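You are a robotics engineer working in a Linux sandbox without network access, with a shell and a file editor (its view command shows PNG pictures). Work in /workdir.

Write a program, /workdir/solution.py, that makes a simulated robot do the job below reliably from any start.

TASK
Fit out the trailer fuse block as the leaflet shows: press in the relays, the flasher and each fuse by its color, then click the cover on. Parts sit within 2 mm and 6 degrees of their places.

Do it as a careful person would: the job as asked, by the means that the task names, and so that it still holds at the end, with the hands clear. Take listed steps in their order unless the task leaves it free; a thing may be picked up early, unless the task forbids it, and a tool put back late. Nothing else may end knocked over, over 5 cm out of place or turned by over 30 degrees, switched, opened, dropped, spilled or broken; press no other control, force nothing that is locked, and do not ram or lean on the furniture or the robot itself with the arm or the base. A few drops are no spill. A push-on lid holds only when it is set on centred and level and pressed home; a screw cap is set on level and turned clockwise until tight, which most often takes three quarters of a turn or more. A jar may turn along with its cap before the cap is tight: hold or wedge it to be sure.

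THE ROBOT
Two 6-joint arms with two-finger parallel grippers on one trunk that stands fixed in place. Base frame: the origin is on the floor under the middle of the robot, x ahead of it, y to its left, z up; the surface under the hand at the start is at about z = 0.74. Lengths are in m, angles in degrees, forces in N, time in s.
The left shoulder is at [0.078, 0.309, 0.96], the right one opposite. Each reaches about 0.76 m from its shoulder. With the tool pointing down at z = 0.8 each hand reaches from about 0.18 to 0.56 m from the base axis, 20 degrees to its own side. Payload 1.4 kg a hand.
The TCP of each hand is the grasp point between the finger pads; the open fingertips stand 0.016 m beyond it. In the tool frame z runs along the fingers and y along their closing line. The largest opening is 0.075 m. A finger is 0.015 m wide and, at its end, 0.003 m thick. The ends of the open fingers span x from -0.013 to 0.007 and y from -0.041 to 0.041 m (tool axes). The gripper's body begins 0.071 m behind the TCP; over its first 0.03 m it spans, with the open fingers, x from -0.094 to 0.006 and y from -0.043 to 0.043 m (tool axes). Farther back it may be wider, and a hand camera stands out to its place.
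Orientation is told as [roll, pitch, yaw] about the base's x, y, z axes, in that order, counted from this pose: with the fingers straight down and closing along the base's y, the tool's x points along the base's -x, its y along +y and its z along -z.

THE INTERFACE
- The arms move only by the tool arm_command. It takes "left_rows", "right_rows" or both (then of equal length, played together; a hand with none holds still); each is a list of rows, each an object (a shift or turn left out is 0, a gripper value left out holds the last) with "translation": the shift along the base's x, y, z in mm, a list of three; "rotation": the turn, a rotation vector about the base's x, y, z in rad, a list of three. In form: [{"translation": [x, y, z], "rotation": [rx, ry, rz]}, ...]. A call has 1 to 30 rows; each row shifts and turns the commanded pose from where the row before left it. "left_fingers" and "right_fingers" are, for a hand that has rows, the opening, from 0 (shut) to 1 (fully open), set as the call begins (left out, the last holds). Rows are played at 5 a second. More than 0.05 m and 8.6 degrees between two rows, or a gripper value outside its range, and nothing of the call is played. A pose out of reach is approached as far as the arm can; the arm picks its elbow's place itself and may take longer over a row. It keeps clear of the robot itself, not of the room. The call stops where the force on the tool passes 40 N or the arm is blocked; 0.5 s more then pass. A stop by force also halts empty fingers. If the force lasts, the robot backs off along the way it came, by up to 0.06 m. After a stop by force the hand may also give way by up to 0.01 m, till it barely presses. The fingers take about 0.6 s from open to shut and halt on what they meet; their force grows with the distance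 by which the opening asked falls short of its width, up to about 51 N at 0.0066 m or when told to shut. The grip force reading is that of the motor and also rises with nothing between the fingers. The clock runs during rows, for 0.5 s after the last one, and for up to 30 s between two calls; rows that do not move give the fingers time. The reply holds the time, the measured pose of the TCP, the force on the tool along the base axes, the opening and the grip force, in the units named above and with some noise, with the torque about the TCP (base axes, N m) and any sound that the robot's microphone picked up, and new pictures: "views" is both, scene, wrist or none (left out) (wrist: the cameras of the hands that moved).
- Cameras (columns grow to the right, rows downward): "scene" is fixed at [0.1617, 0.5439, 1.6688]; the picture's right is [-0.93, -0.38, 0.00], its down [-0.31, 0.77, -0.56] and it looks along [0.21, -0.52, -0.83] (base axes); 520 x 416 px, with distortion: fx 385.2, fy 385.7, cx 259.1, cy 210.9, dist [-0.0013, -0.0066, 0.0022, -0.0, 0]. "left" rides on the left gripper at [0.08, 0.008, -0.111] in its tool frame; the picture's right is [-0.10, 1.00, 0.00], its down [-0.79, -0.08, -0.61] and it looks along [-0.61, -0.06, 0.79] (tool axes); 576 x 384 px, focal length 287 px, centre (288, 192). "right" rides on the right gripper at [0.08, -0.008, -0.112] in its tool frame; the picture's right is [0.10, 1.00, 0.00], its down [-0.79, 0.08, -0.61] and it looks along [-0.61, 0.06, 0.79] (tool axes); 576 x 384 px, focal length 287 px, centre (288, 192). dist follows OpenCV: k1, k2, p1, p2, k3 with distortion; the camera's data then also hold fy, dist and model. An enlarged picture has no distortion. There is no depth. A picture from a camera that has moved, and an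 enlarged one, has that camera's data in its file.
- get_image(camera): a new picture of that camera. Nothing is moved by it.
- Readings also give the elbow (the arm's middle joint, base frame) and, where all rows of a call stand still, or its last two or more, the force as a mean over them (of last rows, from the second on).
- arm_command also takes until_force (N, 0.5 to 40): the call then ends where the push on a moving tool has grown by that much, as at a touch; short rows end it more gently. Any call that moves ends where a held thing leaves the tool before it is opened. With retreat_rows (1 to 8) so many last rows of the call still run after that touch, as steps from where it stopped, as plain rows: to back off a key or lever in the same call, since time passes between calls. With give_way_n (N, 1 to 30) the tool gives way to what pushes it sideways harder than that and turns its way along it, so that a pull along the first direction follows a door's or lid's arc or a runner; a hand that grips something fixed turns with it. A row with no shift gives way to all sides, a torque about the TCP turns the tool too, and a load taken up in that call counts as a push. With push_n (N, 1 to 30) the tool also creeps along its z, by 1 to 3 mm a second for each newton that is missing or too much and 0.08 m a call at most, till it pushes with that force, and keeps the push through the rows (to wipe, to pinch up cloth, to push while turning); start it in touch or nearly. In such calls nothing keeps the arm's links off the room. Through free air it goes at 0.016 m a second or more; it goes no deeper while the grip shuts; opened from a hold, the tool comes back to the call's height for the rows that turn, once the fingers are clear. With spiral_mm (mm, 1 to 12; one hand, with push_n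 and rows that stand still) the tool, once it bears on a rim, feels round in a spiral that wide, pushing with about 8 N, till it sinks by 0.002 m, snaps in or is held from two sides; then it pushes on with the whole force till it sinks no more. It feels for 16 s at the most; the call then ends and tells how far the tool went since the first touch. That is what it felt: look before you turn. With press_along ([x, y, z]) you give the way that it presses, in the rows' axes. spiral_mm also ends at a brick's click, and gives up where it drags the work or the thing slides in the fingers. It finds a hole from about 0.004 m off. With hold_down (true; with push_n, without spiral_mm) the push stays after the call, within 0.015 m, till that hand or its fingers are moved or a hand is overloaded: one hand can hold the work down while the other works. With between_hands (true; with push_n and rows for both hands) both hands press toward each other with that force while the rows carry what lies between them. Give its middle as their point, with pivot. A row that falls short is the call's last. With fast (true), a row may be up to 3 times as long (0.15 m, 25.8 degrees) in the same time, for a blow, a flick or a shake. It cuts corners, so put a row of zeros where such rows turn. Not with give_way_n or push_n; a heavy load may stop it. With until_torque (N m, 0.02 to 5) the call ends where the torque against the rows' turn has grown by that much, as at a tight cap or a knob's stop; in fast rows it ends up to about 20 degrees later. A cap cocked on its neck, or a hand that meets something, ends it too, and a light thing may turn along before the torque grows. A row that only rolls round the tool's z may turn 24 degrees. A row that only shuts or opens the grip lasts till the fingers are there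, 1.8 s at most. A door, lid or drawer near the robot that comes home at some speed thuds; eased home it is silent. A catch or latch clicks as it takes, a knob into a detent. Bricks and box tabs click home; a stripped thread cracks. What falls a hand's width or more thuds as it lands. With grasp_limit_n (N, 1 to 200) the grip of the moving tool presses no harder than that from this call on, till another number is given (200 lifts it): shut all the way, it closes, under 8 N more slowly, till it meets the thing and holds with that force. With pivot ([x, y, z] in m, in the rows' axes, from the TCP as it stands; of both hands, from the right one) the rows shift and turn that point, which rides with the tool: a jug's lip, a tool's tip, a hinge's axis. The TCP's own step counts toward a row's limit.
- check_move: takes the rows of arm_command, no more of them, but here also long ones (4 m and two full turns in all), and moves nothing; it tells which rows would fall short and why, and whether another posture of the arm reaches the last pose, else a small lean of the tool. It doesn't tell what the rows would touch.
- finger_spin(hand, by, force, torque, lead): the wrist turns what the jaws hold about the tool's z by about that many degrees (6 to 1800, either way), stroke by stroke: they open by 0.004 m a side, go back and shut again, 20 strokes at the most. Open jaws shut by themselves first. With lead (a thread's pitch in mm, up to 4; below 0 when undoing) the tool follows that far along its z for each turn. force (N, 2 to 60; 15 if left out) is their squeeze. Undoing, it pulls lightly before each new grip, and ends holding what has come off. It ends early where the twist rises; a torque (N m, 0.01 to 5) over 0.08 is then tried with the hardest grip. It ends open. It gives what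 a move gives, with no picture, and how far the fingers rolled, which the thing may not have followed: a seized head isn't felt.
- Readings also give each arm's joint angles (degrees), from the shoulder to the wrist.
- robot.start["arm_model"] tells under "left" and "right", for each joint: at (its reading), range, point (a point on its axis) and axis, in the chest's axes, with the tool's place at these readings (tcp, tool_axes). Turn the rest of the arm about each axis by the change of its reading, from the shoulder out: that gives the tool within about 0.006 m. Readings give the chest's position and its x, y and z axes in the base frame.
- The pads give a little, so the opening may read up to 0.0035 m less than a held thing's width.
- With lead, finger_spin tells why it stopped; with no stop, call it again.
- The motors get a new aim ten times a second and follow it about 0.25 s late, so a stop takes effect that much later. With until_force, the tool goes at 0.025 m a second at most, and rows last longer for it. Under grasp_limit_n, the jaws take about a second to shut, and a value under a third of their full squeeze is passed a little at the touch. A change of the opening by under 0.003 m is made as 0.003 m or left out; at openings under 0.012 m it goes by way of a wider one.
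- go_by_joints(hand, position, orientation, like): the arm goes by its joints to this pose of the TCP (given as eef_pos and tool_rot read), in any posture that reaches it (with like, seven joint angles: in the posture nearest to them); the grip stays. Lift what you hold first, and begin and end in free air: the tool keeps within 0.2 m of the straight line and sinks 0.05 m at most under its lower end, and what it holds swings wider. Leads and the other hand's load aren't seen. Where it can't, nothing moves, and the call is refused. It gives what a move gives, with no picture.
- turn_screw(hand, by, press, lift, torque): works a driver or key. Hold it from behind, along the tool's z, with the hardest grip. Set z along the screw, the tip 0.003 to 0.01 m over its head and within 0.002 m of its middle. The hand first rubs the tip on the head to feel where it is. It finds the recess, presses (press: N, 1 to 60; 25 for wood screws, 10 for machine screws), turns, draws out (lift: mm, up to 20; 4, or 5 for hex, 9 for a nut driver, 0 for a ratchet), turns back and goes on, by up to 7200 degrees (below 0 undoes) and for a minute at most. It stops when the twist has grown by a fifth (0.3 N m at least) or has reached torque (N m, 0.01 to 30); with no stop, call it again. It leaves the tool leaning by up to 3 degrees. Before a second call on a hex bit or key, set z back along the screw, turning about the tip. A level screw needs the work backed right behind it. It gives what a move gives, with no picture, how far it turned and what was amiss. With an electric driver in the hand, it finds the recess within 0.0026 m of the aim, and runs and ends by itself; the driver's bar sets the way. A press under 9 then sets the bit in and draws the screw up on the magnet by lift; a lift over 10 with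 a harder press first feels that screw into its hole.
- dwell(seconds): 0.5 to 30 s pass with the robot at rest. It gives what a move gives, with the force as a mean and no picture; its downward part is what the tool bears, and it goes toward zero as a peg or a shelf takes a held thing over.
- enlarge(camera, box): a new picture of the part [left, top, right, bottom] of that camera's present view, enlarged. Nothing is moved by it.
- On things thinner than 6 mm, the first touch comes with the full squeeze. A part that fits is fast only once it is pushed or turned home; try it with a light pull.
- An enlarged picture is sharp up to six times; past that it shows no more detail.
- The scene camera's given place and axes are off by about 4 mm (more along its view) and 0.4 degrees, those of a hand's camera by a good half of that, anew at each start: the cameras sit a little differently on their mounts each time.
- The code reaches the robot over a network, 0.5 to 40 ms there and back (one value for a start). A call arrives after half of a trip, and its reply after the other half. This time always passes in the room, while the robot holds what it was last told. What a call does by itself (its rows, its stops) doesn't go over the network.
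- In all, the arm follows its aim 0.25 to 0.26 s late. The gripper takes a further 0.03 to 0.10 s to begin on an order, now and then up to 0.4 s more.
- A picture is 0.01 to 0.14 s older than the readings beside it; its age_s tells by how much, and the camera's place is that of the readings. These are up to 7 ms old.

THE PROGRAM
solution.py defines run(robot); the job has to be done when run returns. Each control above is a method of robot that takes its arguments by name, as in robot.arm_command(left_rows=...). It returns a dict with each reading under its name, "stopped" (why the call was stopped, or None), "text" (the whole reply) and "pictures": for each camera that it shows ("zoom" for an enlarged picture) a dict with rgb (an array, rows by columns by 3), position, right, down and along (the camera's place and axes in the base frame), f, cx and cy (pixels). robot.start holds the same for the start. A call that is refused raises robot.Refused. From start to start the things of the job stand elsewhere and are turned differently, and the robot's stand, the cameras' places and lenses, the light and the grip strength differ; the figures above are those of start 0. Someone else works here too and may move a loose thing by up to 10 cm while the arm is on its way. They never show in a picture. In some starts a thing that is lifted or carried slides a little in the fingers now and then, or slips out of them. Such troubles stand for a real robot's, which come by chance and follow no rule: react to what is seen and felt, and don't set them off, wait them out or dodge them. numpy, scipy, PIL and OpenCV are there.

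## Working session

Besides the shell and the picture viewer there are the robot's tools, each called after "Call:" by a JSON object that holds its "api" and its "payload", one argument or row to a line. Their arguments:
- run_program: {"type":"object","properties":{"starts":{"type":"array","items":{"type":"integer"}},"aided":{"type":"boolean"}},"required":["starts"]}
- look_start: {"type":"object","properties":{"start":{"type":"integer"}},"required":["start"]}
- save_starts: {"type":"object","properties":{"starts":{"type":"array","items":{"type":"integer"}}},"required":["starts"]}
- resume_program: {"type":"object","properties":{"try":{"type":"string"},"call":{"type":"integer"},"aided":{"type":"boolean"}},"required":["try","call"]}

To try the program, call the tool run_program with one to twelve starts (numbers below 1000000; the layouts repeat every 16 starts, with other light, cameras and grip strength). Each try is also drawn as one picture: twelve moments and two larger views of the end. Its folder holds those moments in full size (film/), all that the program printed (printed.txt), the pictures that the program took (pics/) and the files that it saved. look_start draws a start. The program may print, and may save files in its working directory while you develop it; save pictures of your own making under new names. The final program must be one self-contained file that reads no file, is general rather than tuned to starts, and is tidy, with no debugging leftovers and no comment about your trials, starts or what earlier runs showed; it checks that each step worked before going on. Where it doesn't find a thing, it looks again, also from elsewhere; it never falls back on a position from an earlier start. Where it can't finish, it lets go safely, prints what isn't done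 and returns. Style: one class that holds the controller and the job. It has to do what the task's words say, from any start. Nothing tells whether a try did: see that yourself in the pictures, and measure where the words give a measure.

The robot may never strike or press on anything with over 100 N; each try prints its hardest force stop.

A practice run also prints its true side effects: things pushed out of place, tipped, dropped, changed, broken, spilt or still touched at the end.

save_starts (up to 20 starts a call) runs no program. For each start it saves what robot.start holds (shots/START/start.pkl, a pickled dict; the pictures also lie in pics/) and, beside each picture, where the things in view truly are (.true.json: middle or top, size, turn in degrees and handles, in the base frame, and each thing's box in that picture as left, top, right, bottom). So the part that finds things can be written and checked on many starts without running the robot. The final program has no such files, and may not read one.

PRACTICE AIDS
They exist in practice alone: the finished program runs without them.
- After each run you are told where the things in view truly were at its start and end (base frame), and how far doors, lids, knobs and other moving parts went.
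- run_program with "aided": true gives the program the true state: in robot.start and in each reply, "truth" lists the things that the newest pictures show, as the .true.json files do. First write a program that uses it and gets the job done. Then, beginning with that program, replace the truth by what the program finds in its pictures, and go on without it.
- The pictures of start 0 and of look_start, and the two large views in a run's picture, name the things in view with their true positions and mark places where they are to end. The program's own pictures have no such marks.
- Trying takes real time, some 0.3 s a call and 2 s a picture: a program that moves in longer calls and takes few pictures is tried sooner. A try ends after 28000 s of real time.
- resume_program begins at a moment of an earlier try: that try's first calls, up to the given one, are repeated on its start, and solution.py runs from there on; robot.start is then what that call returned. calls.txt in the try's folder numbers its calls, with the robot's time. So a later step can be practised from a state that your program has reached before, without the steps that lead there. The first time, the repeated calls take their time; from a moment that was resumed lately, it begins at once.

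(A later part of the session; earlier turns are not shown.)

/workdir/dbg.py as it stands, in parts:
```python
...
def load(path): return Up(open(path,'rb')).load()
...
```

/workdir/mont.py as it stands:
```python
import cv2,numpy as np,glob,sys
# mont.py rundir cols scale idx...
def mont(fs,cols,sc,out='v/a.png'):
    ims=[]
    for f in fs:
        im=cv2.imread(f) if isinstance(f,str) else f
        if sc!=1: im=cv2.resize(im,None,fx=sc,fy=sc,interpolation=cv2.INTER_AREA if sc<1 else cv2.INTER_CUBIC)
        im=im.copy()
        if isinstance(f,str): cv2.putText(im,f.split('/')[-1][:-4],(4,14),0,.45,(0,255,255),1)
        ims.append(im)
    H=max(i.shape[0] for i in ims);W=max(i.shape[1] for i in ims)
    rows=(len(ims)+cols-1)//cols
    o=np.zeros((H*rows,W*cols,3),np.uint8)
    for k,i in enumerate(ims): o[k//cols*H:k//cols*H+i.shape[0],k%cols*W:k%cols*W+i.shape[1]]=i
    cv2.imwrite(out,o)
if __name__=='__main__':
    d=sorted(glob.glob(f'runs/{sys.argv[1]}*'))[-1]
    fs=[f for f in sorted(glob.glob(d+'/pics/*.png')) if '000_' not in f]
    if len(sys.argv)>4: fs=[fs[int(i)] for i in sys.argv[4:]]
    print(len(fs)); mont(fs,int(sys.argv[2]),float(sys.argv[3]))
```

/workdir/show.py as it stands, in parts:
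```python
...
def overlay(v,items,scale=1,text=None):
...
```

```bash
cd /workdir; ls runs | tail -20; ls runs/018_start49 | head -30; cat tv.sh ov.py err.py moved.py t27.py; cat shots/0/pics/000_scene.true.json | head -60
```

```text
015_start2
015_start5
015_start9
016_start2
017_start32
017_start33
017_start34
017_start35
017_start36
017_start37
017_start38
017_start39
017_start41
017_start44
017_start46
017_start47
018_start48
018_start49
018_start50
018_start51
calls.txt
film
film.png
pics
printed.txt
solution.py
state_0_0.pkl
state_0_1.pkl
state_0_2.pkl
state_0_3.pkl
state_2_0.pkl
state_2_1.pkl
state_2_2.pkl
state_3_0.pkl
state_3_1.pkl
state_3_2.pkl
state_3_3.pkl
state_3_4.pkl
state_3_5.pkl
state_bench.pkl
state_cal.pkl
state_end.pkl
trace.txt
views.pkl
#!/bin/bash
# tv.sh RUN from to : trace without nudges
awk -v a=${2:-0} -v b=${3:-99999} '{n=substr($1,2)+0} n>=a && n<=b' runs/$1/trace.txt | grep -vE "nudge|calibrated|CHECK" | sed -E 's/np\.float64\(([^)]*)\)/\1/g; s/  +/ /g; s/, /,/g' | cut -c1-${4:-170}
# ov.py RUN cols scale [who,who] [from to]
from dbg import *
from show import overlay,mont
import glob
d=glob.glob(f'runs/{sys.argv[1]}')[0]; V=load(d+'/views.pkl'); who=sys.argv[4].split(',') if len(sys.argv)>4 and sys.argv[4]!='all' else None
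lo,hi=map(int,sys.argv[5:7]) if len(sys.argv)>6 else (0,9999)
ims=[]
for v in V:
    if (who and v.who not in who) or not lo<=v.call<=hi: continue
    f=getattr(v,'fit',None)
    ims.append(overlay(v,[(v.shape,f.pose)] if f else [],1,'%d %s %s %s'%(v.call,v.hand[0],v.who,'%.2f'%f.rating if f else '')))
print(len(ims)); mont(ims,int(sys.argv[2]),float(sys.argv[3]))
from dbg import *
from tr import SH,mid
import glob
for d in sorted(glob.glob(f'runs/{sys.argv[1]}*')):
    V=load(d+'/views.pkl'); S=load(d+'/state_end.pkl'); o=[]
    for v in V:
        f=getattr(v,'fit',None)
        if not f or f.rating<.33 or v.who not in sys.argv[2].split(','): continue
        m=at(f.pose,mid(v.shape)); T=[t for t in v.truth if SH.get(t['name'],COVER if 'cover' in t['name'] else None) is v.shape]
        if not T: continue
        t=min(T,key=lambda t:np.linalg.norm(m-t['centre'])); o.append('%d%s:%.0f,%.0f,%.0f'%(v.call,v.hand[0],*(m-t['centre'])*1000))
    print(d[-2:],S['play'].round(2),S['block'][:2,3],*o)
from dbg import *
import glob
for d in sorted(glob.glob(f'runs/{sys.argv[1]}*')):
    V=load(d+'/views.pkl'); last={}
    for v in V:
        for t in v.truth or []:
            if t['name'] in sys.argv[2].split(','):
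                k=t['name']; c=(*t['centre'],t['yaw'])
                if k in last and np.abs(np.subtract(c,last[k][1])[:3]).max()>.0015: print(d[-2:],k,last[k],'->',v.call,c)
                last[k]=(v.call,c)
from tr import *
import time,sys
def fake(s):
    """a job object with the true layout"""
    d=[d for d in sorted(glob.glob('runs/01[47]_*')) if int(d.split('start')[1])%16==s]
    th=truth_of(s); rob=SimpleNamespace(start=pickle.load(open(f'shots/{s}/start.pkl','rb')))
    j=FuseBlockJob(rob)
    k={0:3,1:1,2:3,3:0,4:1,5:2,6:1,7:1,8:1,9:4,10:1,11:1,12:0,13:2,14:0,15:4}
    B=BL[s]; j.block=shift(*B,.777); j.leaflet=j.block@shift(.14,.24,-.037)
    j.racks=[box(j.block@shift(x,y,-.028),sz) for (x,y),sz in zip(((-.135,.24),(-.015,.266)),RACK_SIZES)]
    for t in th:
        if 'leaf' in t['name']: continue
        sh=SH.get(t['name'],COVER); p=[p for p in j.parts if p.shape is sh and p.pose is None][0]
        p.all=[shift(*t['centre'][:2],.74)@turn('z',t['yaw']+90)] if sh is COVER else truth_poses(t)
        p.pose=p.all[0]
    return j
BL={8:(.446,-.18),10:(.496,-.18),13:(.496,-.13),11:(.496,-.18)}
for d in glob.glob('runs/01[457]_*/state_end.pkl'):
    S=pickle.load(open(d,'rb')); 
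    if S.get('block') is not None: BL[int(d.split('start')[1].split('/')[0])%16]=(round((S['block'][0,3]-.396)/.05)*.05+.396,round((S['block'][1,3]+.08)/.05)*.05-.08)
if __name__=='__main__':

  for s in map(int,sys.argv[1:]):
    j=fake(s); o=[]; t0=time.time()
    for p in j.parts:
        r=[]
        for T in p.all[:2] if p.shape is not RELAY else p.all:
            p.pose=T; c=j.plan_pick(p); r.append('%.0f%s'%(c[0],c[1][0]))
        o.append(p.name[:2]+':'+','.join(r)); p.pose=j.block@p.seat; p.seated=True
    print(s,*o,'%.0fs'%(time.time()-t0),flush=True)
{"time_s": 0.0, "things": [{"name": "maxi fuse", "centre": [0.415, -0.009, 0.763], "size": [0.009, 0.029, 0.034], "yaw": -90.0, "tilt": 0, "foot_top_z": [0.745, 0.78], "box": [244, 203, 254, 212]}, {"name": "maxi fuse", "centre": [0.48, 0.136, 0.744], "size": [0.009, 0.029, 0.034], "yaw": -150.0, "tilt": 88, "foot_top_z": [0.739, 0.749], "box": [199, 241, 212, 252]}, {"name": "maxi fuse", "centre": [0.337, -0.203, 0.744], "size": [0.009, 0.029, 0.034], "yaw": 54.0, "tilt": 88, "foot_top_z": [0.739, 0.749], "box": [290, 165, 303, 176]}, {"name": "maxi fuse", "centre": [0.366, -0.085, 0.744], "size": [0.009, 0.029, 0.034], "yaw": -177.0, "tilt": 88, "foot_top_z": [0.739, 0.749], "box": [267, 191, 280, 202]}, {"name": "maxi fuse", "centre": [0.356, 0.002, 0.744], "size": [0.009, 0.029, 0.034], "yaw": -105.0, "tilt": 88, "foot_top_z": [0.739, 0.749], "box": [259, 216, 273, 229]}, {"name": "maxi fuse", "centre": [0.415, -0.047, 0.763], "size": [0.009, 0.029, 0.034], "yaw": -90.0, "tilt": 0, "foot_top_z": [0.745, 0.78], "box": [248, 193, 259, 202]}, {"name": "cube relay", "centre": [0.573, 0.213, 0.754], "size": [0.028, 0.028, 0.037], "yaw": -8.0, "tilt": 90, "foot_top_z": [0.74, 0.768], "box": [153, 250, 171, 266]},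 {"name": "cube relay", "centre": [0.535, 0.035, 0.765], "size": [0.028, 0.028, 0.037], "yaw": -90.0, "tilt": 0, "foot_top_z": [0.747, 0.784], "box": [197, 199, 210, 213]}, {"name": "flasher can", "centre": [0.621, -0.041, 0.755], "size": [0.031, 0.031, 0.041], "yaw": -15.0, "tilt": 91, "foot_top_z": [0.734, 0.777], "box": [184, 173, 197, 186]}, {"name": "fuse cover", "centre": [0.516, -0.555, 0.776], "size": [0.217, 0.111, 0.072], "yaw": 70.0, "tilt": 0, "foot_top_z": [0.74, 0.812], "box": [249, 70, 289, 109]}]}
```

View /workdir/start0/pics/000_scene.png

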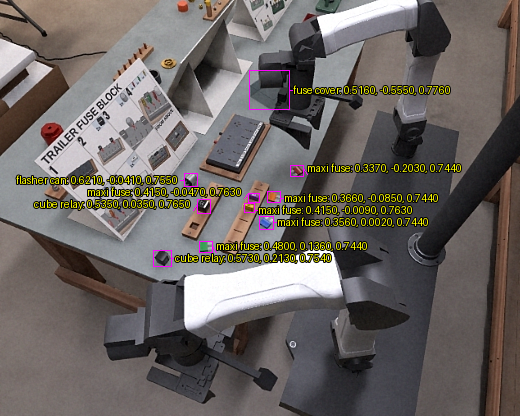

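```bash
cd /workdir; ./tv.sh 018_start49 60 260 150
```

```text
#61 t88.8 travel left [0.4 0.2 0.99] ways 1 rows 14 room 0.144 0.022
#63 t92.3 travel right [ 0.45 -0.5 0.93] ways 1 rows 5 room 0.050 0.022
#65 t93.9 bench [[-138.0,242.0,-28.0,0.0,0.0,0.0],[-20.0,266.0,-28.0,0.0,0.0,0.0]] 98.0867 [100.0,240.0,-37.0,0.0,0.0,-10.0]
#65 t93.9 travel right [ 0.342 -0.393 0.976] ways 1 rows 7 room 0.089 0.022
#67 t102.9 identify cover right [ 0.426 -0.389 0.758] (0.82,[433.1,-387.6,740.0,0.3,0.5,99.6])
#67 t102.9 travel left [0.371 0.014 0.854] ways 1 rows 7 room 0.080 0.022
#69 t106.1 identify red fuse left [0.361 0.016 0.758] (0.46,[364.7,13.6,752.5,-2.6,-0.3,-1.4])
#69 t106.1 travel left [0.313 0.253 0.854] ways 1 rows 7 room 0.066 0.022
#71 t109.9 identify green fuse left [0.304 0.255 0.758] (0.63,[296.0,261.5,741.4,82.9,38.1,37.0])
#71 t109.9 travel left [0.301 0.063 0.854] ways 1 rows 5 room 0.077 0.022
#73 t112.6 identify yellow fuse left [0.292 0.065 0.758] (0.71,[304.5,49.6,742.1,66.7,-68.9,-71.4])
#73 t112.6 travel left [ 0.311 -0.101 0.854] ways 1 rows 5 room 0.073 0.022
#75 t115.5 identify purple fuse left [ 0.302 -0.099 0.758] (0.51,[312.0,-98.6,743.1,36.3,-104.6,-105.5])
#75 t115.5 travel left [0.324 0.181 0.854] ways 1 rows 8 room 0.070 0.022
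#77 t118.8 identify blue fuse left [0.315 0.182 0.758] (0.77,[312.7,171.2,742.1,30.1,111.0,114.8])
#77 t118.8 travel left [0.291 0.109 0.854] ways 1 rows 2 room 0.079 0.022
#79 t121.3 identify orange fuse left [0.282 0.111 0.758] (0.81,[283.0,94.2,742.2,6.4,127.4,126.8])
#79 t121.3 travel left [0.508 0.229 0.853] ways 1 rows 7 room 0.079 0.022
#81 t124.5 identify left relay left [0.519 0.231 0.758] (0.55,[527.0,242.6,749.7,-10.2,-123.9,121.8])
#81 t124.5 travel left [0.508 0.229 0.853] ways 1 rows 1 room 0.075 0.022
#83 t127.5 identify right relay left [0.519 0.231 0.758] (0.15,[520.3,230.5,748.5,-4.7,4.5,169.4])
#83 t127.5 travel right [ 0.453 -0.221 0.856] ways 1 rows 7 room 0.063 0.022
#85 t130.7 identify right relay right [ 0.447 -0.225 0.758] (0.35,[447.4,-226.3,779.3,-0.8,1.9,-1.0])
#85 t130.7 travel right [ 0.388 -0.244 0.856] ways 1 rows 5 room 0.035 0.022
#87 t136.3 identify flasher right [ 0.381 -0.244 0.758] (0.56,[378.3,-241.4,755.7,75.3,56.5,47.7])
#87 t136.3 plan left relay 4.5 left 161 [270. -90. -6. 7. 0.] 0.042
#87 t136.3 travel left [0.526 0.235 0.805] ways 1 rows 11 room 0.031 0.022
#89 t144.7 sight left relay left None
#89 t144.7 fresh None
#89 t144.7 travel left [0.514 0.228 0.845] ways 1 rows 11 room 0.037 0.022
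#91 t149.8 identify left relay left [0.525 0.23 0.749] None
#91 t149.8 SETBACK left relay it isn't where it was seen
#91 t149.8 travel left [0.4 0.2 0.99] ways 1 rows 7 room 0.074 0.022
#93 t154.2 travel left [0.5 0.3 0.93] ways 1 rows 4 room 0.142 0.022
#95 t155.9 travel left [0.548 0.296 0.897] ways 1 rows 7 room 0.085 0.022
#97 t158.4 identify left relay left [0.584 0.296 0.758] (0.51,[589.8,310.1,749.8,-10.2,-124.6,121.2])
#97 t158.4 plan left relay 7.3 left 162 [270. -90. -6. 7. -8.] 0.042
#97 t158.4 travel left [0.586 0.303 0.804] ways 1 rows 11 room 0.028 0.022
#99 t166.3 sight left relay left (0.62,[0.9,1.3,-1.4,1.5,0.5,-0.7])
#99 t166.3 fresh (0.6,[1.0,1.0,-1.3,1.4,0.6,-0.5])
#101 t169.6 sight left relay left (0.64,[0.1,0.0,0.2,0.2,0.1,-0.0])
#105 t172.6 approach left [1.2 0.8 0.5]
#106 t173.8 shut left 0.027 off [0.9,1.1,0.3,-0.1,0.0,-0.2]
#109 t175.8 hold left (0.63,[-0.6,-0.1,13.3,0.6,-0.1,-0.1]) (0.66,[-0.4,-0.2,12.9,0.8,-0.6,-0.0])
#109 t175.8 meeting 1.9 (array([ 0.,20.,0.,10.,0.]),[345.0,55.0,840.0,-33.8,35.2,24.6])
#109 t175.8 travel left [0.345 0.055 0.84 ] ways 2 rows 14 room 0.047 0.022
#111 t181.8 hold left (0.76,[-0.5,-0.2,13.0,0.7,-0.5,-0.0]) (0.79,[-0.4,-0.2,12.8,0.8,-0.8,-0.0])
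#111 t181.8 travel right [0.267 0.022 0.901] ways 1 rows 21 room 0.011 0.008
#114 t188.2 sight left relay right (0.63,[0.7,-4.9,-0.7,-1.0,-2.3,-0.0])
#116 t189.8 sight left relay right (0.78,[-0.2,-0.3,0.1,-0.3,0.4,-0.2])
#120 t192.8 approach right [-0.4 0.3 0.2]
#121 t193.9 shut right 0.027 off [0.5,0.2,0.1,-0.0,0.1,0.1]
#126 t197.5 hold right (0.85,[-0.5,0.1,15.8,0.0,0.4,0.0]) (0.85,[-0.4,0.1,15.8,0.1,0.5,0.1])
#126 t197.5 seating [0.2] [0.042]
#126 t197.5 travel right [ 0.517 -0.067 0.848] ways 2 rows 22 room 0.023 0.022
#126 t197.5 travel left [0.24 0.46 0.96] ways 1 rows 11 room 0.006 -0.016
#129 t205.6 seat 1 64 64 68 [-0.5,0.7,-0.9,0.1,0.1,0.1]
#130 t205.6 hold right (0.76,[-0.4,0.1,15.6,-0.0,0.1,0.0]) (0.76,[-0.4,0.1,15.6,-0.0,0.1,0.0])
#133 t207.6 seat 1 84 84 88 [0.6,-1.5,-0.5,-0.1,0.1,-0.2]
#134 t208.4 pins 0.009 [-0.1 0. 11.4]
#135 t209.1 pins 0.005 [0.5 0.2 6.3]
#136 t209.1 seat 1 86 86 87 [0.3,0.2,0.1,-0.0,-0.1,0.1]
#137 t209.9 pins 0.002 [ 0. -0.1 2.7]
#138 t210.7 pins -0.001 [ 1.7 0. -1. ]
#139 t211.4 pins -0.004 [ 0.1 1.9 -3. ]
#140 t212.3 push 4 [-0.1 0.6 8.2] 0.027 False
#141 t213.2 push 7 [-0.3 0.6 12.9] 0.027 False
#142 t213.2 seat 1 77 64 87 [-0.8,-0.1,-1.8,-0.2,0.2,-0.0]
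#143 t213.2 hold right (0.68,[-0.4,0.1,15.7,0.1,0.1,0.0]) (0.68,[-0.4,0.0,15.6,0.1,0.2,0.0])
#143 t213.2 entered? [ 0.6 0.2 -6.3]
#144 t214.6 ['heard: snap']
#144 t214.6 push 10 [-0.4 1.1 13.5] 0.027 True
#145 t215.5 push 13 [ 0.6 1. 20.2] 0.027 True
#150 t219.4 seat 1 46 46 46 [0.8,0.8,4.0,0.1,-0.2,-0.0]
#151 t219.4 seated? left relay (0.7,[0.7,0.5,0.5,0.9,-1.6,0.2])
#151 t219.4 plan flasher 8.0 left 890 [270 135 6 7 0] 0.044
#151 t219.4 travel left [ 0.374 -0.239 0.806] ways 2 rows 30 room 0.020 0.017
#151 t219.4 travel right [ 0.24 -0.46 0.96] ways 1 rows 16 room 0.027 0.019
#154 t233.4 sight flasher left (0.59,[-0.3,2.0,1.7,0.6,1.4,-0.2])
#154 t233.4 fresh (0.58,[-0.3,2.0,1.8,0.6,1.4,0.2])
#156 t236.0 sight flasher left (0.65,[-1.9,0.9,-1.5,-0.2,-0.5,-0.2])
#160 t239.3 approach left [-0.7 1.2 -0.9]
#161 t240.5 shut left 0.0296 off [-1.2,-0.9,0.1,0.2,-0.3,0.1]
#164 t242.6 hold left (0.72,[0.1,-0.2,16.4,0.3,0.1,0.1]) (0.73,[0.1,-0.2,16.4,0.3,0.1,0.1])
#164 t242.6 meeting 1.6 (array([ 0,30,0,11,0]),[435.0,120.0,840.0,-39.0,-50.9,-67.6])
#164 t242.6 travel left [0.435 0.12 0.84 ] ways 3 rows 16 room 0.024 0.021
#166 t250.3 hold left (0.69,[0.3,0.0,16.3,-1.0,0.0,1.3]) (0.68,[0.3,0.0,16.3,-1.0,0.0,1.4])
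#166 t250.3 travel right [0.453 0.008 0.848] ways 2 rows 19 room 0.022 0.021
#169 t256.3 sight flasher right (0.44,[-0.6,5.0,5.7,-0.4,0.6,0.1])
#171 t257.3 sight flasher right (0.46,[-0.8,-0.1,-1.1,-0.3,-0.1,-0.9])
#175 t260.4 approach right [0.8 0.7 0.7]
#176 t261.5 shut right 0.0281 off [0.6,-0.8,-0.7,0.1,0.3,0.0]
#181 t265.4 hold right (0.32,[-2.0,-0.4,17.6,0.9,-1.2,1.8]) (0.59,[-4.7,0.1,23.6,0.2,-0.1,1.1])
#181 t265.4 seating [0.1 inf] [0.044 0. ]
#181 t265.4 travel right [ 0.507 -0.132 0.852] ways 3 rows 16 room 0.025 0.022
#181 t265.4 travel left [0.24 0.46 0.96] ways 1 rows 17 room 0.020 0.005
#184 t273.9 seat 1 109 106 123 [0.5,-0.7,-1.0,-0.1,0.2,-0.0]
#185 t273.9 hold right (0.75,[-1.1,-0.0,16.6,-0.3,-0.6,-0.7]) (0.75,[-1.1,0.0,16.7,-0.1,-0.9,-0.5])
#188 t276.0 seat 1 92 92 98 [-0.1,1.5,0.1,-0.0,-0.0,-0.0]
#189 t276.8 pins 0.009 [-7.1 -3.1 2.7]
#190 t277.5 pins 0.005 [-1.5 -0.5 4.1]
#191 t277.5 seat 1 136 100 149 [0.2,-0.1,0.3,-0.0,0.0,0.0]
#192 t278.4 pins 0.002 [0.5 0.5 3. ]
#193 t279.1 pins -0.001 [-1.2 -0.1 -2.9]
#194 t279.8 pins -0.004 [-1. 0.1 -3. ]
#195 t280.7 push 4 [ 0.3 -1. 6.1] 0.0281 False
#196 t281.7 push 7 [-0.5 0.1 10.3] 0.0281 False
#197 t281.7 seat 1 159 96 169 [-1.4,-1.1,-2.2,0.0,0.4,0.1]
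#198 t281.7 hold right (0.6,[-1.0,0.1,16.4,0.5,-1.0,0.7]) (0.61,[-1.1,0.1,16.5,0.5,-1.4,0.8])
#198 t281.7 entered? [-0.1 -0.1 -9.3]
#199 t283.1 ['heard: snap']
#199 t283.1 push 10 [-0.3 0.8 15.5] 0.0281 True
#200 t284.0 push 13 [-2.4 0.7 17.7] 0.0281 True
#205 t287.9 seat 1 64 64 66 [1.3,0.8,3.3,-0.0,-0.2,-0.0]
#206 t287.9 seated? flasher (0.67,[0.7,0.5,0.7,0.3,0.4,-0.2])
#206 t287.9 plan red fuse 1.7 right 5 [ 0. 10. 0. 8. 0.] 0.0191
#206 t287.9 travel right [0.361 0.015 0.821] ways 2 rows 8 room 0.026 0.021
#208 t293.3 sight red fuse right (0.43,[12.7,1.2,-8.8,0.8,0.4,1.2])
#208 t293.3 fresh (0.32,[6.8,1.5,-1.6,-2.0,-6.8,179.8])
#208 t293.3 plan red fuse inf right 0 [ 0. -55. 0. 8. 0.] 0.0191
#208 t293.3 SETBACK red fuse no grasp reaches it
#208 t293.3 travel right [ 0.35 -0. 0.93] ways 1 rows 7 room 0.050 0.022
#210 t299.8 travel right [ 0.35 -0. 0.93] ways 1 rows 14 room 0.146 0.022
#212 t303.4 travel right [ 0.35 -0. 0.93] ways 1 rows 5 room 0.139 0.022
#214 t305.0 travel right [0.377 0.016 0.856] ways 1 rows 8 room 0.082 0.022
#216 t308.4 identify red fuse right [0.369 0.016 0.758] (0.49,[362.8,15.6,778.9,-179.1,0.4,-4.9])
#216 t308.4 plan red fuse 6.9 left 105 [ 180. -125. -6. 7. 0.] 0.0241
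#216 t308.4 travel left [0.355 0.016 0.825] ways 1 rows 16 room 0.013 0.010
#216 t308.4 travel right [ 0.24 -0.46 0.96] ways 1 rows 17 room 0.040 0.022
#219 t321.9 sight red fuse left (0.06,[-7.8,0.5,-1.3,-2.8,0.1,-0.1])
#219 t321.9 fresh (0.19,[84.0,30.0,36.6,5.5,125.3,-124.5])
#219 t321.9 travel left [0.373 0.014 0.864] ways 1 rows 9 room 0.015 0.008
#221 t326.3 identify red fuse left [0.363 0.016 0.768] (0.47,[361.0,14.4,779.0,178.0,-1.7,-0.7])
#221 t326.3 SETBACK red fuse it isn't where it was seen
#221 t326.3 plan red fuse 7.9 left 105 [ 180. -125. -6. 7. 0.] 0.0241
#221 t326.3 travel left [0.354 0.015 0.826] ways 1 rows 8 room 0.011 0.008
#223 t333.7 sight red fuse left (0.21,[1.1,2.3,-2.6,-0.9,0.7,1.5])
#223 t333.7 fresh (0.3,[9.9,4.9,25.6,-4.7,90.5,4.4])
#223 t333.7 plan red fuse inf right 0 [ 0. -55. 0. 8. 0.] 0.0191
#223 t333.7 SETBACK red fuse no grasp reaches it
#223 t333.7 travel left [0.35 0.1 0.99] ways 1 rows 8 room 0.009 -0.001
#225 t340.8 travel left [0.3 0.1 0.99] ways 1 rows 11 room 0.140 0.022
#227 t343.8 travel left [0.3 0.1 0.99] ways 1 rows 3 room 0.140 0.022
#229 t345.0 travel left [0.372 0.01 0.854] ways 1 rows 8 room 0.080 0.022
#231 t348.3 identify red fuse left [0.363 0.012 0.758] (0.48,[364.3,13.5,752.1,1.0,-0.1,178.6])
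#231 t348.3 plan red fuse 1.5 right 99 [180. 10. 0. 8. 0.] 0.0191
#231 t348.3 travel right [0.361 0.014 0.821] ways 1 rows 17 room 0.040 0.022
#231 t348.3 travel left [0.24 0.46 0.96] ways 1 rows 16 room 0.040 0.022
#234 t360.8 sight red fuse right (0.43,[-13.6,-1.7,-7.6,-1.0,-0.1,1.3])
#234 t360.8 fresh (0.28,[-8.4,-2.2,-1.6,-0.2,-6.0,-177.8])
#234 t360.8 plan red fuse inf right 0 [ 0. -55. 0. 8. 0.] 0.0191
#234 t360.8 SETBACK red fuse no grasp reaches it
#234 t360.8 travel right [ 0.35 -0. 0.93] ways 1 rows 7 room 0.052 0.022
#236 t368.1 travel right [ 0.35 -0. 0.93] ways 1 rows 14 room 0.145 0.022
#238 t371.8 travel right [ 0.35 -0. 0.93] ways 1 rows 5 room 0.139 0.022
#240 t373.3 travel right [0.377 0.016 0.856] ways 1 rows 8 room 0.082 0.022
#242 t376.6 identify red fuse right [0.369 0.016 0.758] (0.53,[363.1,16.1,778.8,0.6,176.7,1.9])
#242 t376.6 plan red fuse 6.9 left 11 [ 0. -125. -6. 7. 0.] 0.0241
#242 t376.6 travel left [0.356 0.016 0.825] ways 1 rows 16 room 0.013 0.010
#242 t376.6 travel right [ 0.24 -0.46 0.96] ways 1 rows 17 room 0.040 0.022
#245 t389.7 sight red fuse left (0.15,[6.4,-2.5,-5.5,1.8,-1.5,2.5])
#245 t389.7 fresh (0.13,[-20.6,-24.5,15.1,-85.3,-2.5,5.4])
#245 t389.7 travel left [0.373 0.014 0.864] ways 1 rows 9 room 0.012 0.004
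#247 t393.8 identify red fuse left [0.364 0.016 0.768] (0.55,[362.4,13.9,752.7,-0.1,2.6,179.2])
#247 t393.8 SETBACK red fuse it isn't where it was seen
#247 t393.8 plan red fuse 1.4 right 99 [180. 10. 0. 8. 0.] 0.0191
#247 t393.8 travel right [0.359 0.015 0.821] ways 1 rows 17 room 0.039 0.022
#247 t393.8 travel left [0.24 0.46 0.96] ways 1 rows 16 room 0.040 0.022
#250 t406.2 sight red fuse right (0.34,[-14.4,-0.6,-6.5,-1.0,0.0,0.4])
#250 t406.2 fresh (0.39,[-4.3,0.1,4.9,0.3,4.8,179.9])
#250 t406.2 plan red fuse inf right 0 [ 0. -55. 0. 8. 0.] 0.0191
#250 t406.2 SETBACK red fuse no grasp reaches it
```

```bash
cd /workdir; cat show.py tr.py; python3 - <<'E'
from dbg import *
from show import overlay,mont
V=load('runs/018_start49/views.pkl')
ims=[]
for v in V:
    if v.call in (69,208,216,219,223,234):
        f=getattr(v,'fit',None)
        ims.append(overlay(v,[(v.shape,f.pose)] if f else [],1,'%d %s'%(v.call,v.who)))
        print(v.call,[ (t['centre'],t['yaw'],t['tilt']) for t in v.truth if t['name']=='maxi fuse' and t['tilt']<10])
mont(ims,3,0.8)
E
```

```text
import sys; sys.path.insert(0,'/workdir')
from job import *
from mont import mont
import pickle
np.set_printoptions(precision=3,suppress=True,linewidth=200)
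def overlay(v,items,scale=1,text=None):
    im=cv2.resize(v.rgb[...,::-1],None,fx=scale,fy=scale,interpolation=cv2.INTER_CUBIC).copy()
    for k,(shape,T) in enumerate(items):
        if T is None: continue
        s=outline(shape,at(inv(T),v.camera[:3,3]),screens_in(v,T))
        for u in (project(v,at(T,s.points))+.5)*scale-.5:
            if abs(u).max()<5000: cv2.circle(im,(int(u[0]*16),int(u[1]*16)),16,[(0,255,0),(255,0,255),(0,255,255),(255,255,0)][k%4],-1,cv2.LINE_AA,4)
    if text: cv2.putText(im,text,(4,18),0,.55,(0,255,255),2)
    return im
from show import *
import json,glob
SH={'maxi fuse':FUSE,'cube relay':RELAY,'flasher can':FLASHER}
def mid(shape): return (shape.corners.min(0)+shape.corners.max(0))/2
def truth_of(s):
    th={}
    for g in glob.glob(f'/workdir/shots/{s%16}/pics/*true*'):
        for t in json.load(open(g))['things']: th[tuple(t['centre'])]=t
    return list(th.values())
def truth_poses(t):
    sh=SH[t['name']]; c=np.array(t['centre'])
    if t['tilt']<20: return [shift(*c)@turn('z',t['yaw']+90)@shift(*-mid(sh))]
    return [shift(*c)@turn('z',t['yaw']+90+a)@turn('x',b*t['tilt'])@shift(*-mid(sh)) for a in(0,180) for b in(1,-1)]
69 [([0.365, 0.015, 0.763], -90.0, 0)]
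208 [([0.365, 0.015, 0.763], -90.0, 0)]
216 [([0.365, 0.015, 0.763], -90.0, 0)]
219 [([0.365, 0.015, 0.763], -90.0, 0)]
223 [([0.365, 0.015, 0.763], -90.0, 0)]
234 [([0.365, 0.015, 0.763], -90.0, 0)]
```

View /workdir/v/a.png

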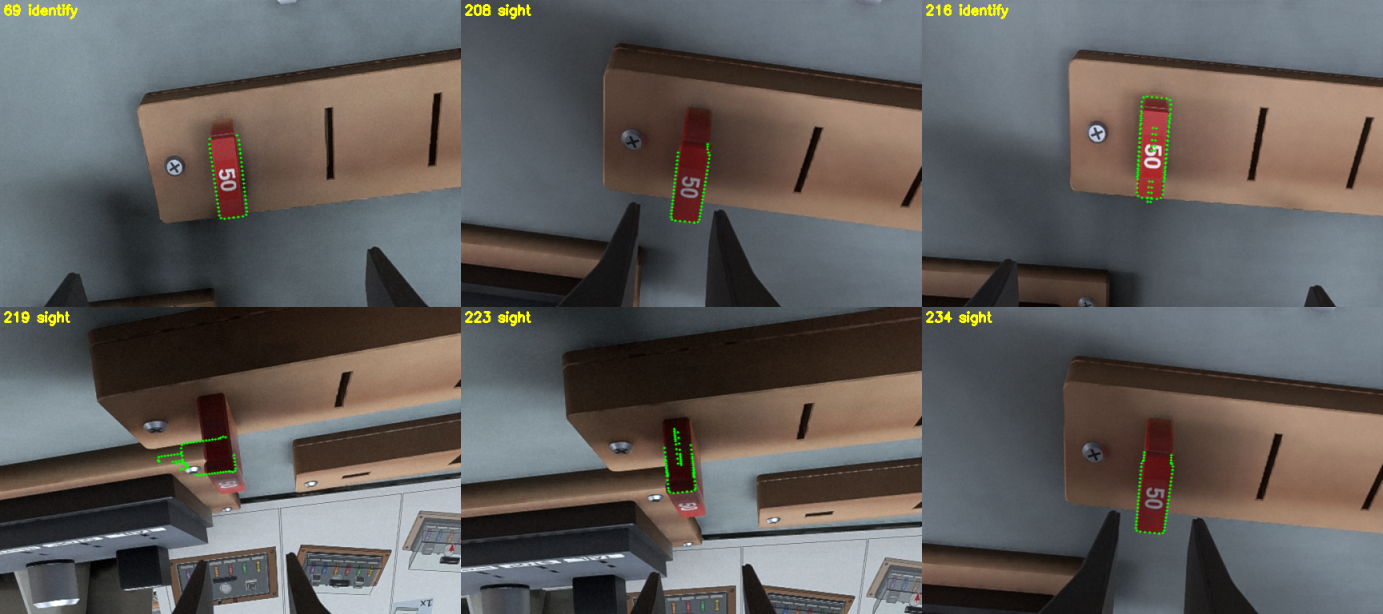

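```bash
cd /workdir; awk '{n=substr($1,2)+0} n>=181 && n<=195' runs/018_start49/trace.txt | grep -v CHECK | sed -E 's/np\.float64\(([^)]*)\)/\1/g; s/  +/ /g; s/, /,/g' | cut -c1-190; echo; awk '{n=substr($1,2)+0} n>=130 && n<=140' runs/018_start49/trace.txt | grep nudge| sed -E 's/np\.float64\(([^)]*)\)/\1/g; s/  +/ /g; s/, /,/g' | cut -c1-190
```

```text
#181 t265.4 hold right (0.32,[-2.0,-0.4,17.6,0.9,-1.2,1.8]) (0.59,[-4.7,0.1,23.6,0.2,-0.1,1.1])
#181 t265.4 seating [0.1 inf] [0.044 0. ]
#181 t265.4 travel right [ 0.507 -0.132 0.852] ways 3 rows 16 room 0.025 0.022
#181 t265.4 travel left [0.24 0.46 0.96] ways 1 rows 17 room 0.020 0.005
#184 t273.9 seat 1 109 106 123 [0.5,-0.7,-1.0,-0.1,0.2,-0.0]
#185 t273.9 hold right (0.75,[-1.1,-0.0,16.6,-0.3,-0.6,-0.7]) (0.75,[-1.1,0.0,16.7,-0.1,-0.9,-0.5])
#187 t276.0 nudge right [ 0.32 0.83 -0.06 -0.72 0.14 0.29] left [0.08 0.09 0.34 0.26 0.01 0.15] lag [ 0.68 1.27 -0.87 -1.54 1.02 1.11]
#188 t276.0 seat 1 92 92 98 [-0.1,1.5,0.1,-0.0,-0.0,-0.0]
#189 t276.8 nudge right [ 0.29 0.11 1.79 -1.85 0.13 0.26] left [-0.02 0.03 -1.23 0.1 -0.08 0.02] lag [ 0.62 1.25 0.44 -1.57 0.93 1.05]
#189 t276.8 pins 0.009 [-7.1 -3.1 2.7]
#190 t277.5 nudge right [ 0.2 0.37 -0.73 -0.78 0.63 0.8 ] left [-0.02 0.06 -0.26 -0.01 -0.02 -0.03] lag [ 0.62 1.3 -1. -1.63 0.95 1.01]
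#190 t277.5 pins 0.005 [-1.5 -0.5 4.1]
#191 t277.5 seat 1 136 100 149 [0.2,-0.1,0.3,-0.0,0.0,0.0]
#192 t278.4 nudge right [-0.04 0.52 -0.43 -0.1 -0.02 -0.04] left [-0.11 0.31 -0.47 0.58 -0.21 -0.14] lag [ 0.55 1.58 -1.34 -1.04 0.76 0.9 ]
#192 t278.4 pins 0.002 [0.5 0.5 3. ]
#193 t279.1 nudge right [-0.04 0.29 0.54 -0.83 -0.02 -0.03] left [-0.06 0.09 -0.69 0.68 -0.07 -0.14] lag [ 0.53 1.51 0.37 -0.65 0.71 0.8 ]
#193 t279.1 pins -0.001 [-1.2 -0.1 -2.9]
#194 t279.8 nudge right [-0.05 0.33 -0.28 -0.05 -0.02 -0.04] left [-0.05 0.33 -0.31 0.04 -0.01 -0.12] lag [ 0.53 1.75 -1.42 -0.56 0.72 0.72]
#194 t279.8 pins -0.004 [-1. 0.1 -3. ]
#195 t280.7 push 4 [ 0.3 -1. 6.1] 0.0281 False

#132 t207.6 nudge right [ 0.06 0.42 0.92 -1.33 0.02 0.06] left [ 0.06 0.07 0.79 -0.75 -0.01 -0.18] lag [-0.25 0.89 1.89 -2.02 -0.39 0.64]
#134 t208.4 nudge right [-0.14 0.2 1.86 -2.07 -0.04 -0.13] left [-0.02 0.15 0.29 -0.46 -0.03 0.01] lag [-0.43 1.01 1.78 -2.1 -0.37 -0.74]
#135 t209.1 nudge right [-0. 0.43 0.7 -1.13 -0. -0. ] left [-0.01 0.12 0.05 -0.03 -0.03 0.09] lag [-0.44 1.06 1.68 -1.9 -0.4 -0.63]
#137 t209.9 nudge right [ 0.02 0.24 0.53 -0.77 0.01 0.02] left [ 0.02 0.06 0.05 -0.1 0. 0.02] lag [-0.44 1.06 1.71 -1.99 -0.4 -0.63]
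#138 t210.7 nudge right [ 0.02 0.27 0.36 -0.63 0.01 0.02] left [ 0.1 0.26 -0.58 0.87 0.05 0.04] lag [-0.36 1.29 1.1 -1.06 -0.35 -0.61]
#139 t211.4 nudge right [ 0.09 -0.17 1.03 -0.84 0.03 0.08] left [-0.14 0.06 0.1 0.03 0.1 0.01] lag [ 0.36 -1.04 1.78 -1.91 -0.28 0.76]
```

```bash
cd /workdir; for s in 48 50 51; do echo == $s; ./tv.sh 018_start$s 85 400 130 | grep -E "approach|shut|pins|entered|SETBACK|stopped|push" | head -48; done
```

```text
== 48
#98 t160.6 approach left [1.2 1.4 1.5]
#99 t161.3 approach left [ 0.5 -0.2 0. ]
#100 t162.4 shut left 0.027 off [0.5,0.1,-0.2,-0.0,0.1,0.2]
#115 t183.8 approach right [ 0.8 -0.6 -0.1]
#116 t185.0 shut right 0.027 off [-0.9,-0.1,-0.4,-0.1,0.0,-0.1]
#129 t199.4 pins 0.009 [ 1.8 0.9 11.8]
#130 t200.2 pins 0.005 [-1.5 -2.1 3.5]
#132 t201.0 pins 0.002 [-0.4 -0.5 2.7]
#133 t201.8 pins -0.001 [-1.3 0.6 -1.2]
#134 t202.5 pins -0.004 [ 0.6 0.2 -3.1]
#135 t203.4 push 4 [ 0.6 -0.7 5.3] 0.027 False
#136 t204.4 push 7 [0.7 0.1 9.1] 0.027 False
#138 t204.4 entered? [ 0.6 0.2 -5.5]
#139 t205.6 push 10 [ 0.3 0. 14.3] 0.027 False
#140 t206.5 push 13 [-0.2 0.1 15.1] 0.027 True
#141 t207.5 push 16 [-3.2 -1.7 19.6] 0.027 True
#155 t229.6 approach right [3.7 0.2 2. ]
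#156 t230.4 approach right [5.9 0.9 2.4]
#157 t231.1 approach right [5.2 1.5 2.6]
#160 t233.9 SETBACK flasher the grasp missed
#165 t249.3 SETBACK flasher the grasp missed
#165 t249.3 SETBACK flasher no grasp reaches it
#184 t287.2 stopped right stopped in row 2 (right hand): the force on the tool passed its limit at 40 N (the readings are from aft
#186 t288.8 SETBACK flasher the grasp missed
#195 t304.2 approach left [12.7 -3.2 11.4]
#196 t305.0 approach left [ 1.7 -8.5 16. ]
#197 t305.8 approach left [ 5.3 -8.1 7.5]
#199 t307.4 SETBACK flasher the grasp missed
#199 t307.4 SETBACK flasher no grasp reaches it
#208 t324.8 approach left [ 0.6 -0.5 0.7]
#209 t326.4 shut left 0.0281 off [0.3,-0.8,0.4,0.1,0.2,0.0]
#223 t342.8 approach right [ 1.4 0.7 -0.3]
#224 t344.0 shut right 0.0079 off [1.0,0.3,-1.1,0.3,0.2,0.2]
#237 t359.2 pins 0.009 [-1.2 0.7 8.1]
#238 t360.0 pins 0.005 [ 0.5 -1. 4.1]
#240 t360.9 pins 0.002 [1.7 0.4 1.7]
#241 t361.7 pins -0.001 [ 1. 0. -0.7]
#242 t362.4 pins -0.004 [ 2.4 0.1 -1.2]
#243 t363.4 push 4 [1.3 0.6 4.8] 0.0079 False
#244 t364.3 push 7 [-1. -0.2 7.2] 0.0079 False
#246 t364.3 entered? [ 2.2 0.6 -7.8]
#247 t365.6 push 10 [ 0.9 -0.1 11.3] 0.0079 False
#248 t366.5 push 13 [ 0.5 -0.9 14.6] 0.0079 True
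#249 t367.5 push 16 [-1.3 -0.8 18.1] 0.0079 True
== 50
#113 t198.2 SETBACK left relay it isn't where it was seen
#113 t198.2 SETBACK left relay no grasp reaches it
#131 t227.2 approach left [ 1.1 -1.4 1.5]
#132 t228.1 approach left [ 0.4 -0.8 0.5]
#133 t229.2 shut left 0.0274 off [0.9,0.4,-0.0,0.0,0.2,0.0]
#147 t245.8 approach right [ 6.3 -3.2 4. ]
#148 t246.5 approach right [ 6.9 -3.1 4. ]
#149 t247.2 approach right [ 6.7 -3.1 4.2]
#151 t249.5 SETBACK left relay the right hand couldn't take it
#164 t264.2 approach right [-3.2 -3.3 -3.8]
#165 t265.0 approach right [-0.7 -3.1 -3.7]
#166 t265.7 approach right [-0.4 -3.3 -3.6]
#168 t267.9 SETBACK left relay the right hand couldn't take it
#181 t281.8 approach right [-0.4 1.1 -0. ]
#182 t283.0 shut right 0.0337 off [-0.9,0.1,-0.5,0.0,-0.5,0.0]
#184 t285.6 SETBACK left relay the right hand couldn't take it
== 51
#93 t149.1 approach left [-1.2 -0.4 0.1]
#94 t150.2 shut left 0.027 off [-1.2,0.0,0.5,0.0,-0.1,-0.1]
#108 t169.6 approach right [ 0.5 -0.4 -1. ]
#109 t170.8 shut right 0.0365 off [1.1,0.1,-0.4,0.1,0.1,-0.3]
#111 t173.2 SETBACK left relay the right hand couldn't take it
#124 t188.8 approach right [-0.7 -0. -0.5]
#125 t189.9 shut right 0.0365 off [0.1,0.9,-0.1,0.2,-0.0,-0.3]
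#127 t192.4 SETBACK left relay the right hand couldn't take it
#139 t204.0 approach right [ 0.4 -0.7 0.4]
#140 t205.1 shut right 0.0362 off [0.4,-0.3,0.8,0.0,0.0,0.1]
#142 t207.6 SETBACK left relay the right hand couldn't take it
#155 t226.9 approach right [1. 0.1 0.2]
#156 t228.0 shut right 0.0355 off [0.0,0.9,-0.1,-0.1,0.0,0.1]
#158 t230.5 SETBACK left relay the right hand couldn't take it
#171 t250.5 approach right [1. 0.1 1.1]
#172 t251.6 shut right 0.0366 off [-0.2,-1.2,0.7,0.3,-0.0,0.0]
#174 t254.1 SETBACK left relay the right hand couldn't take it
```

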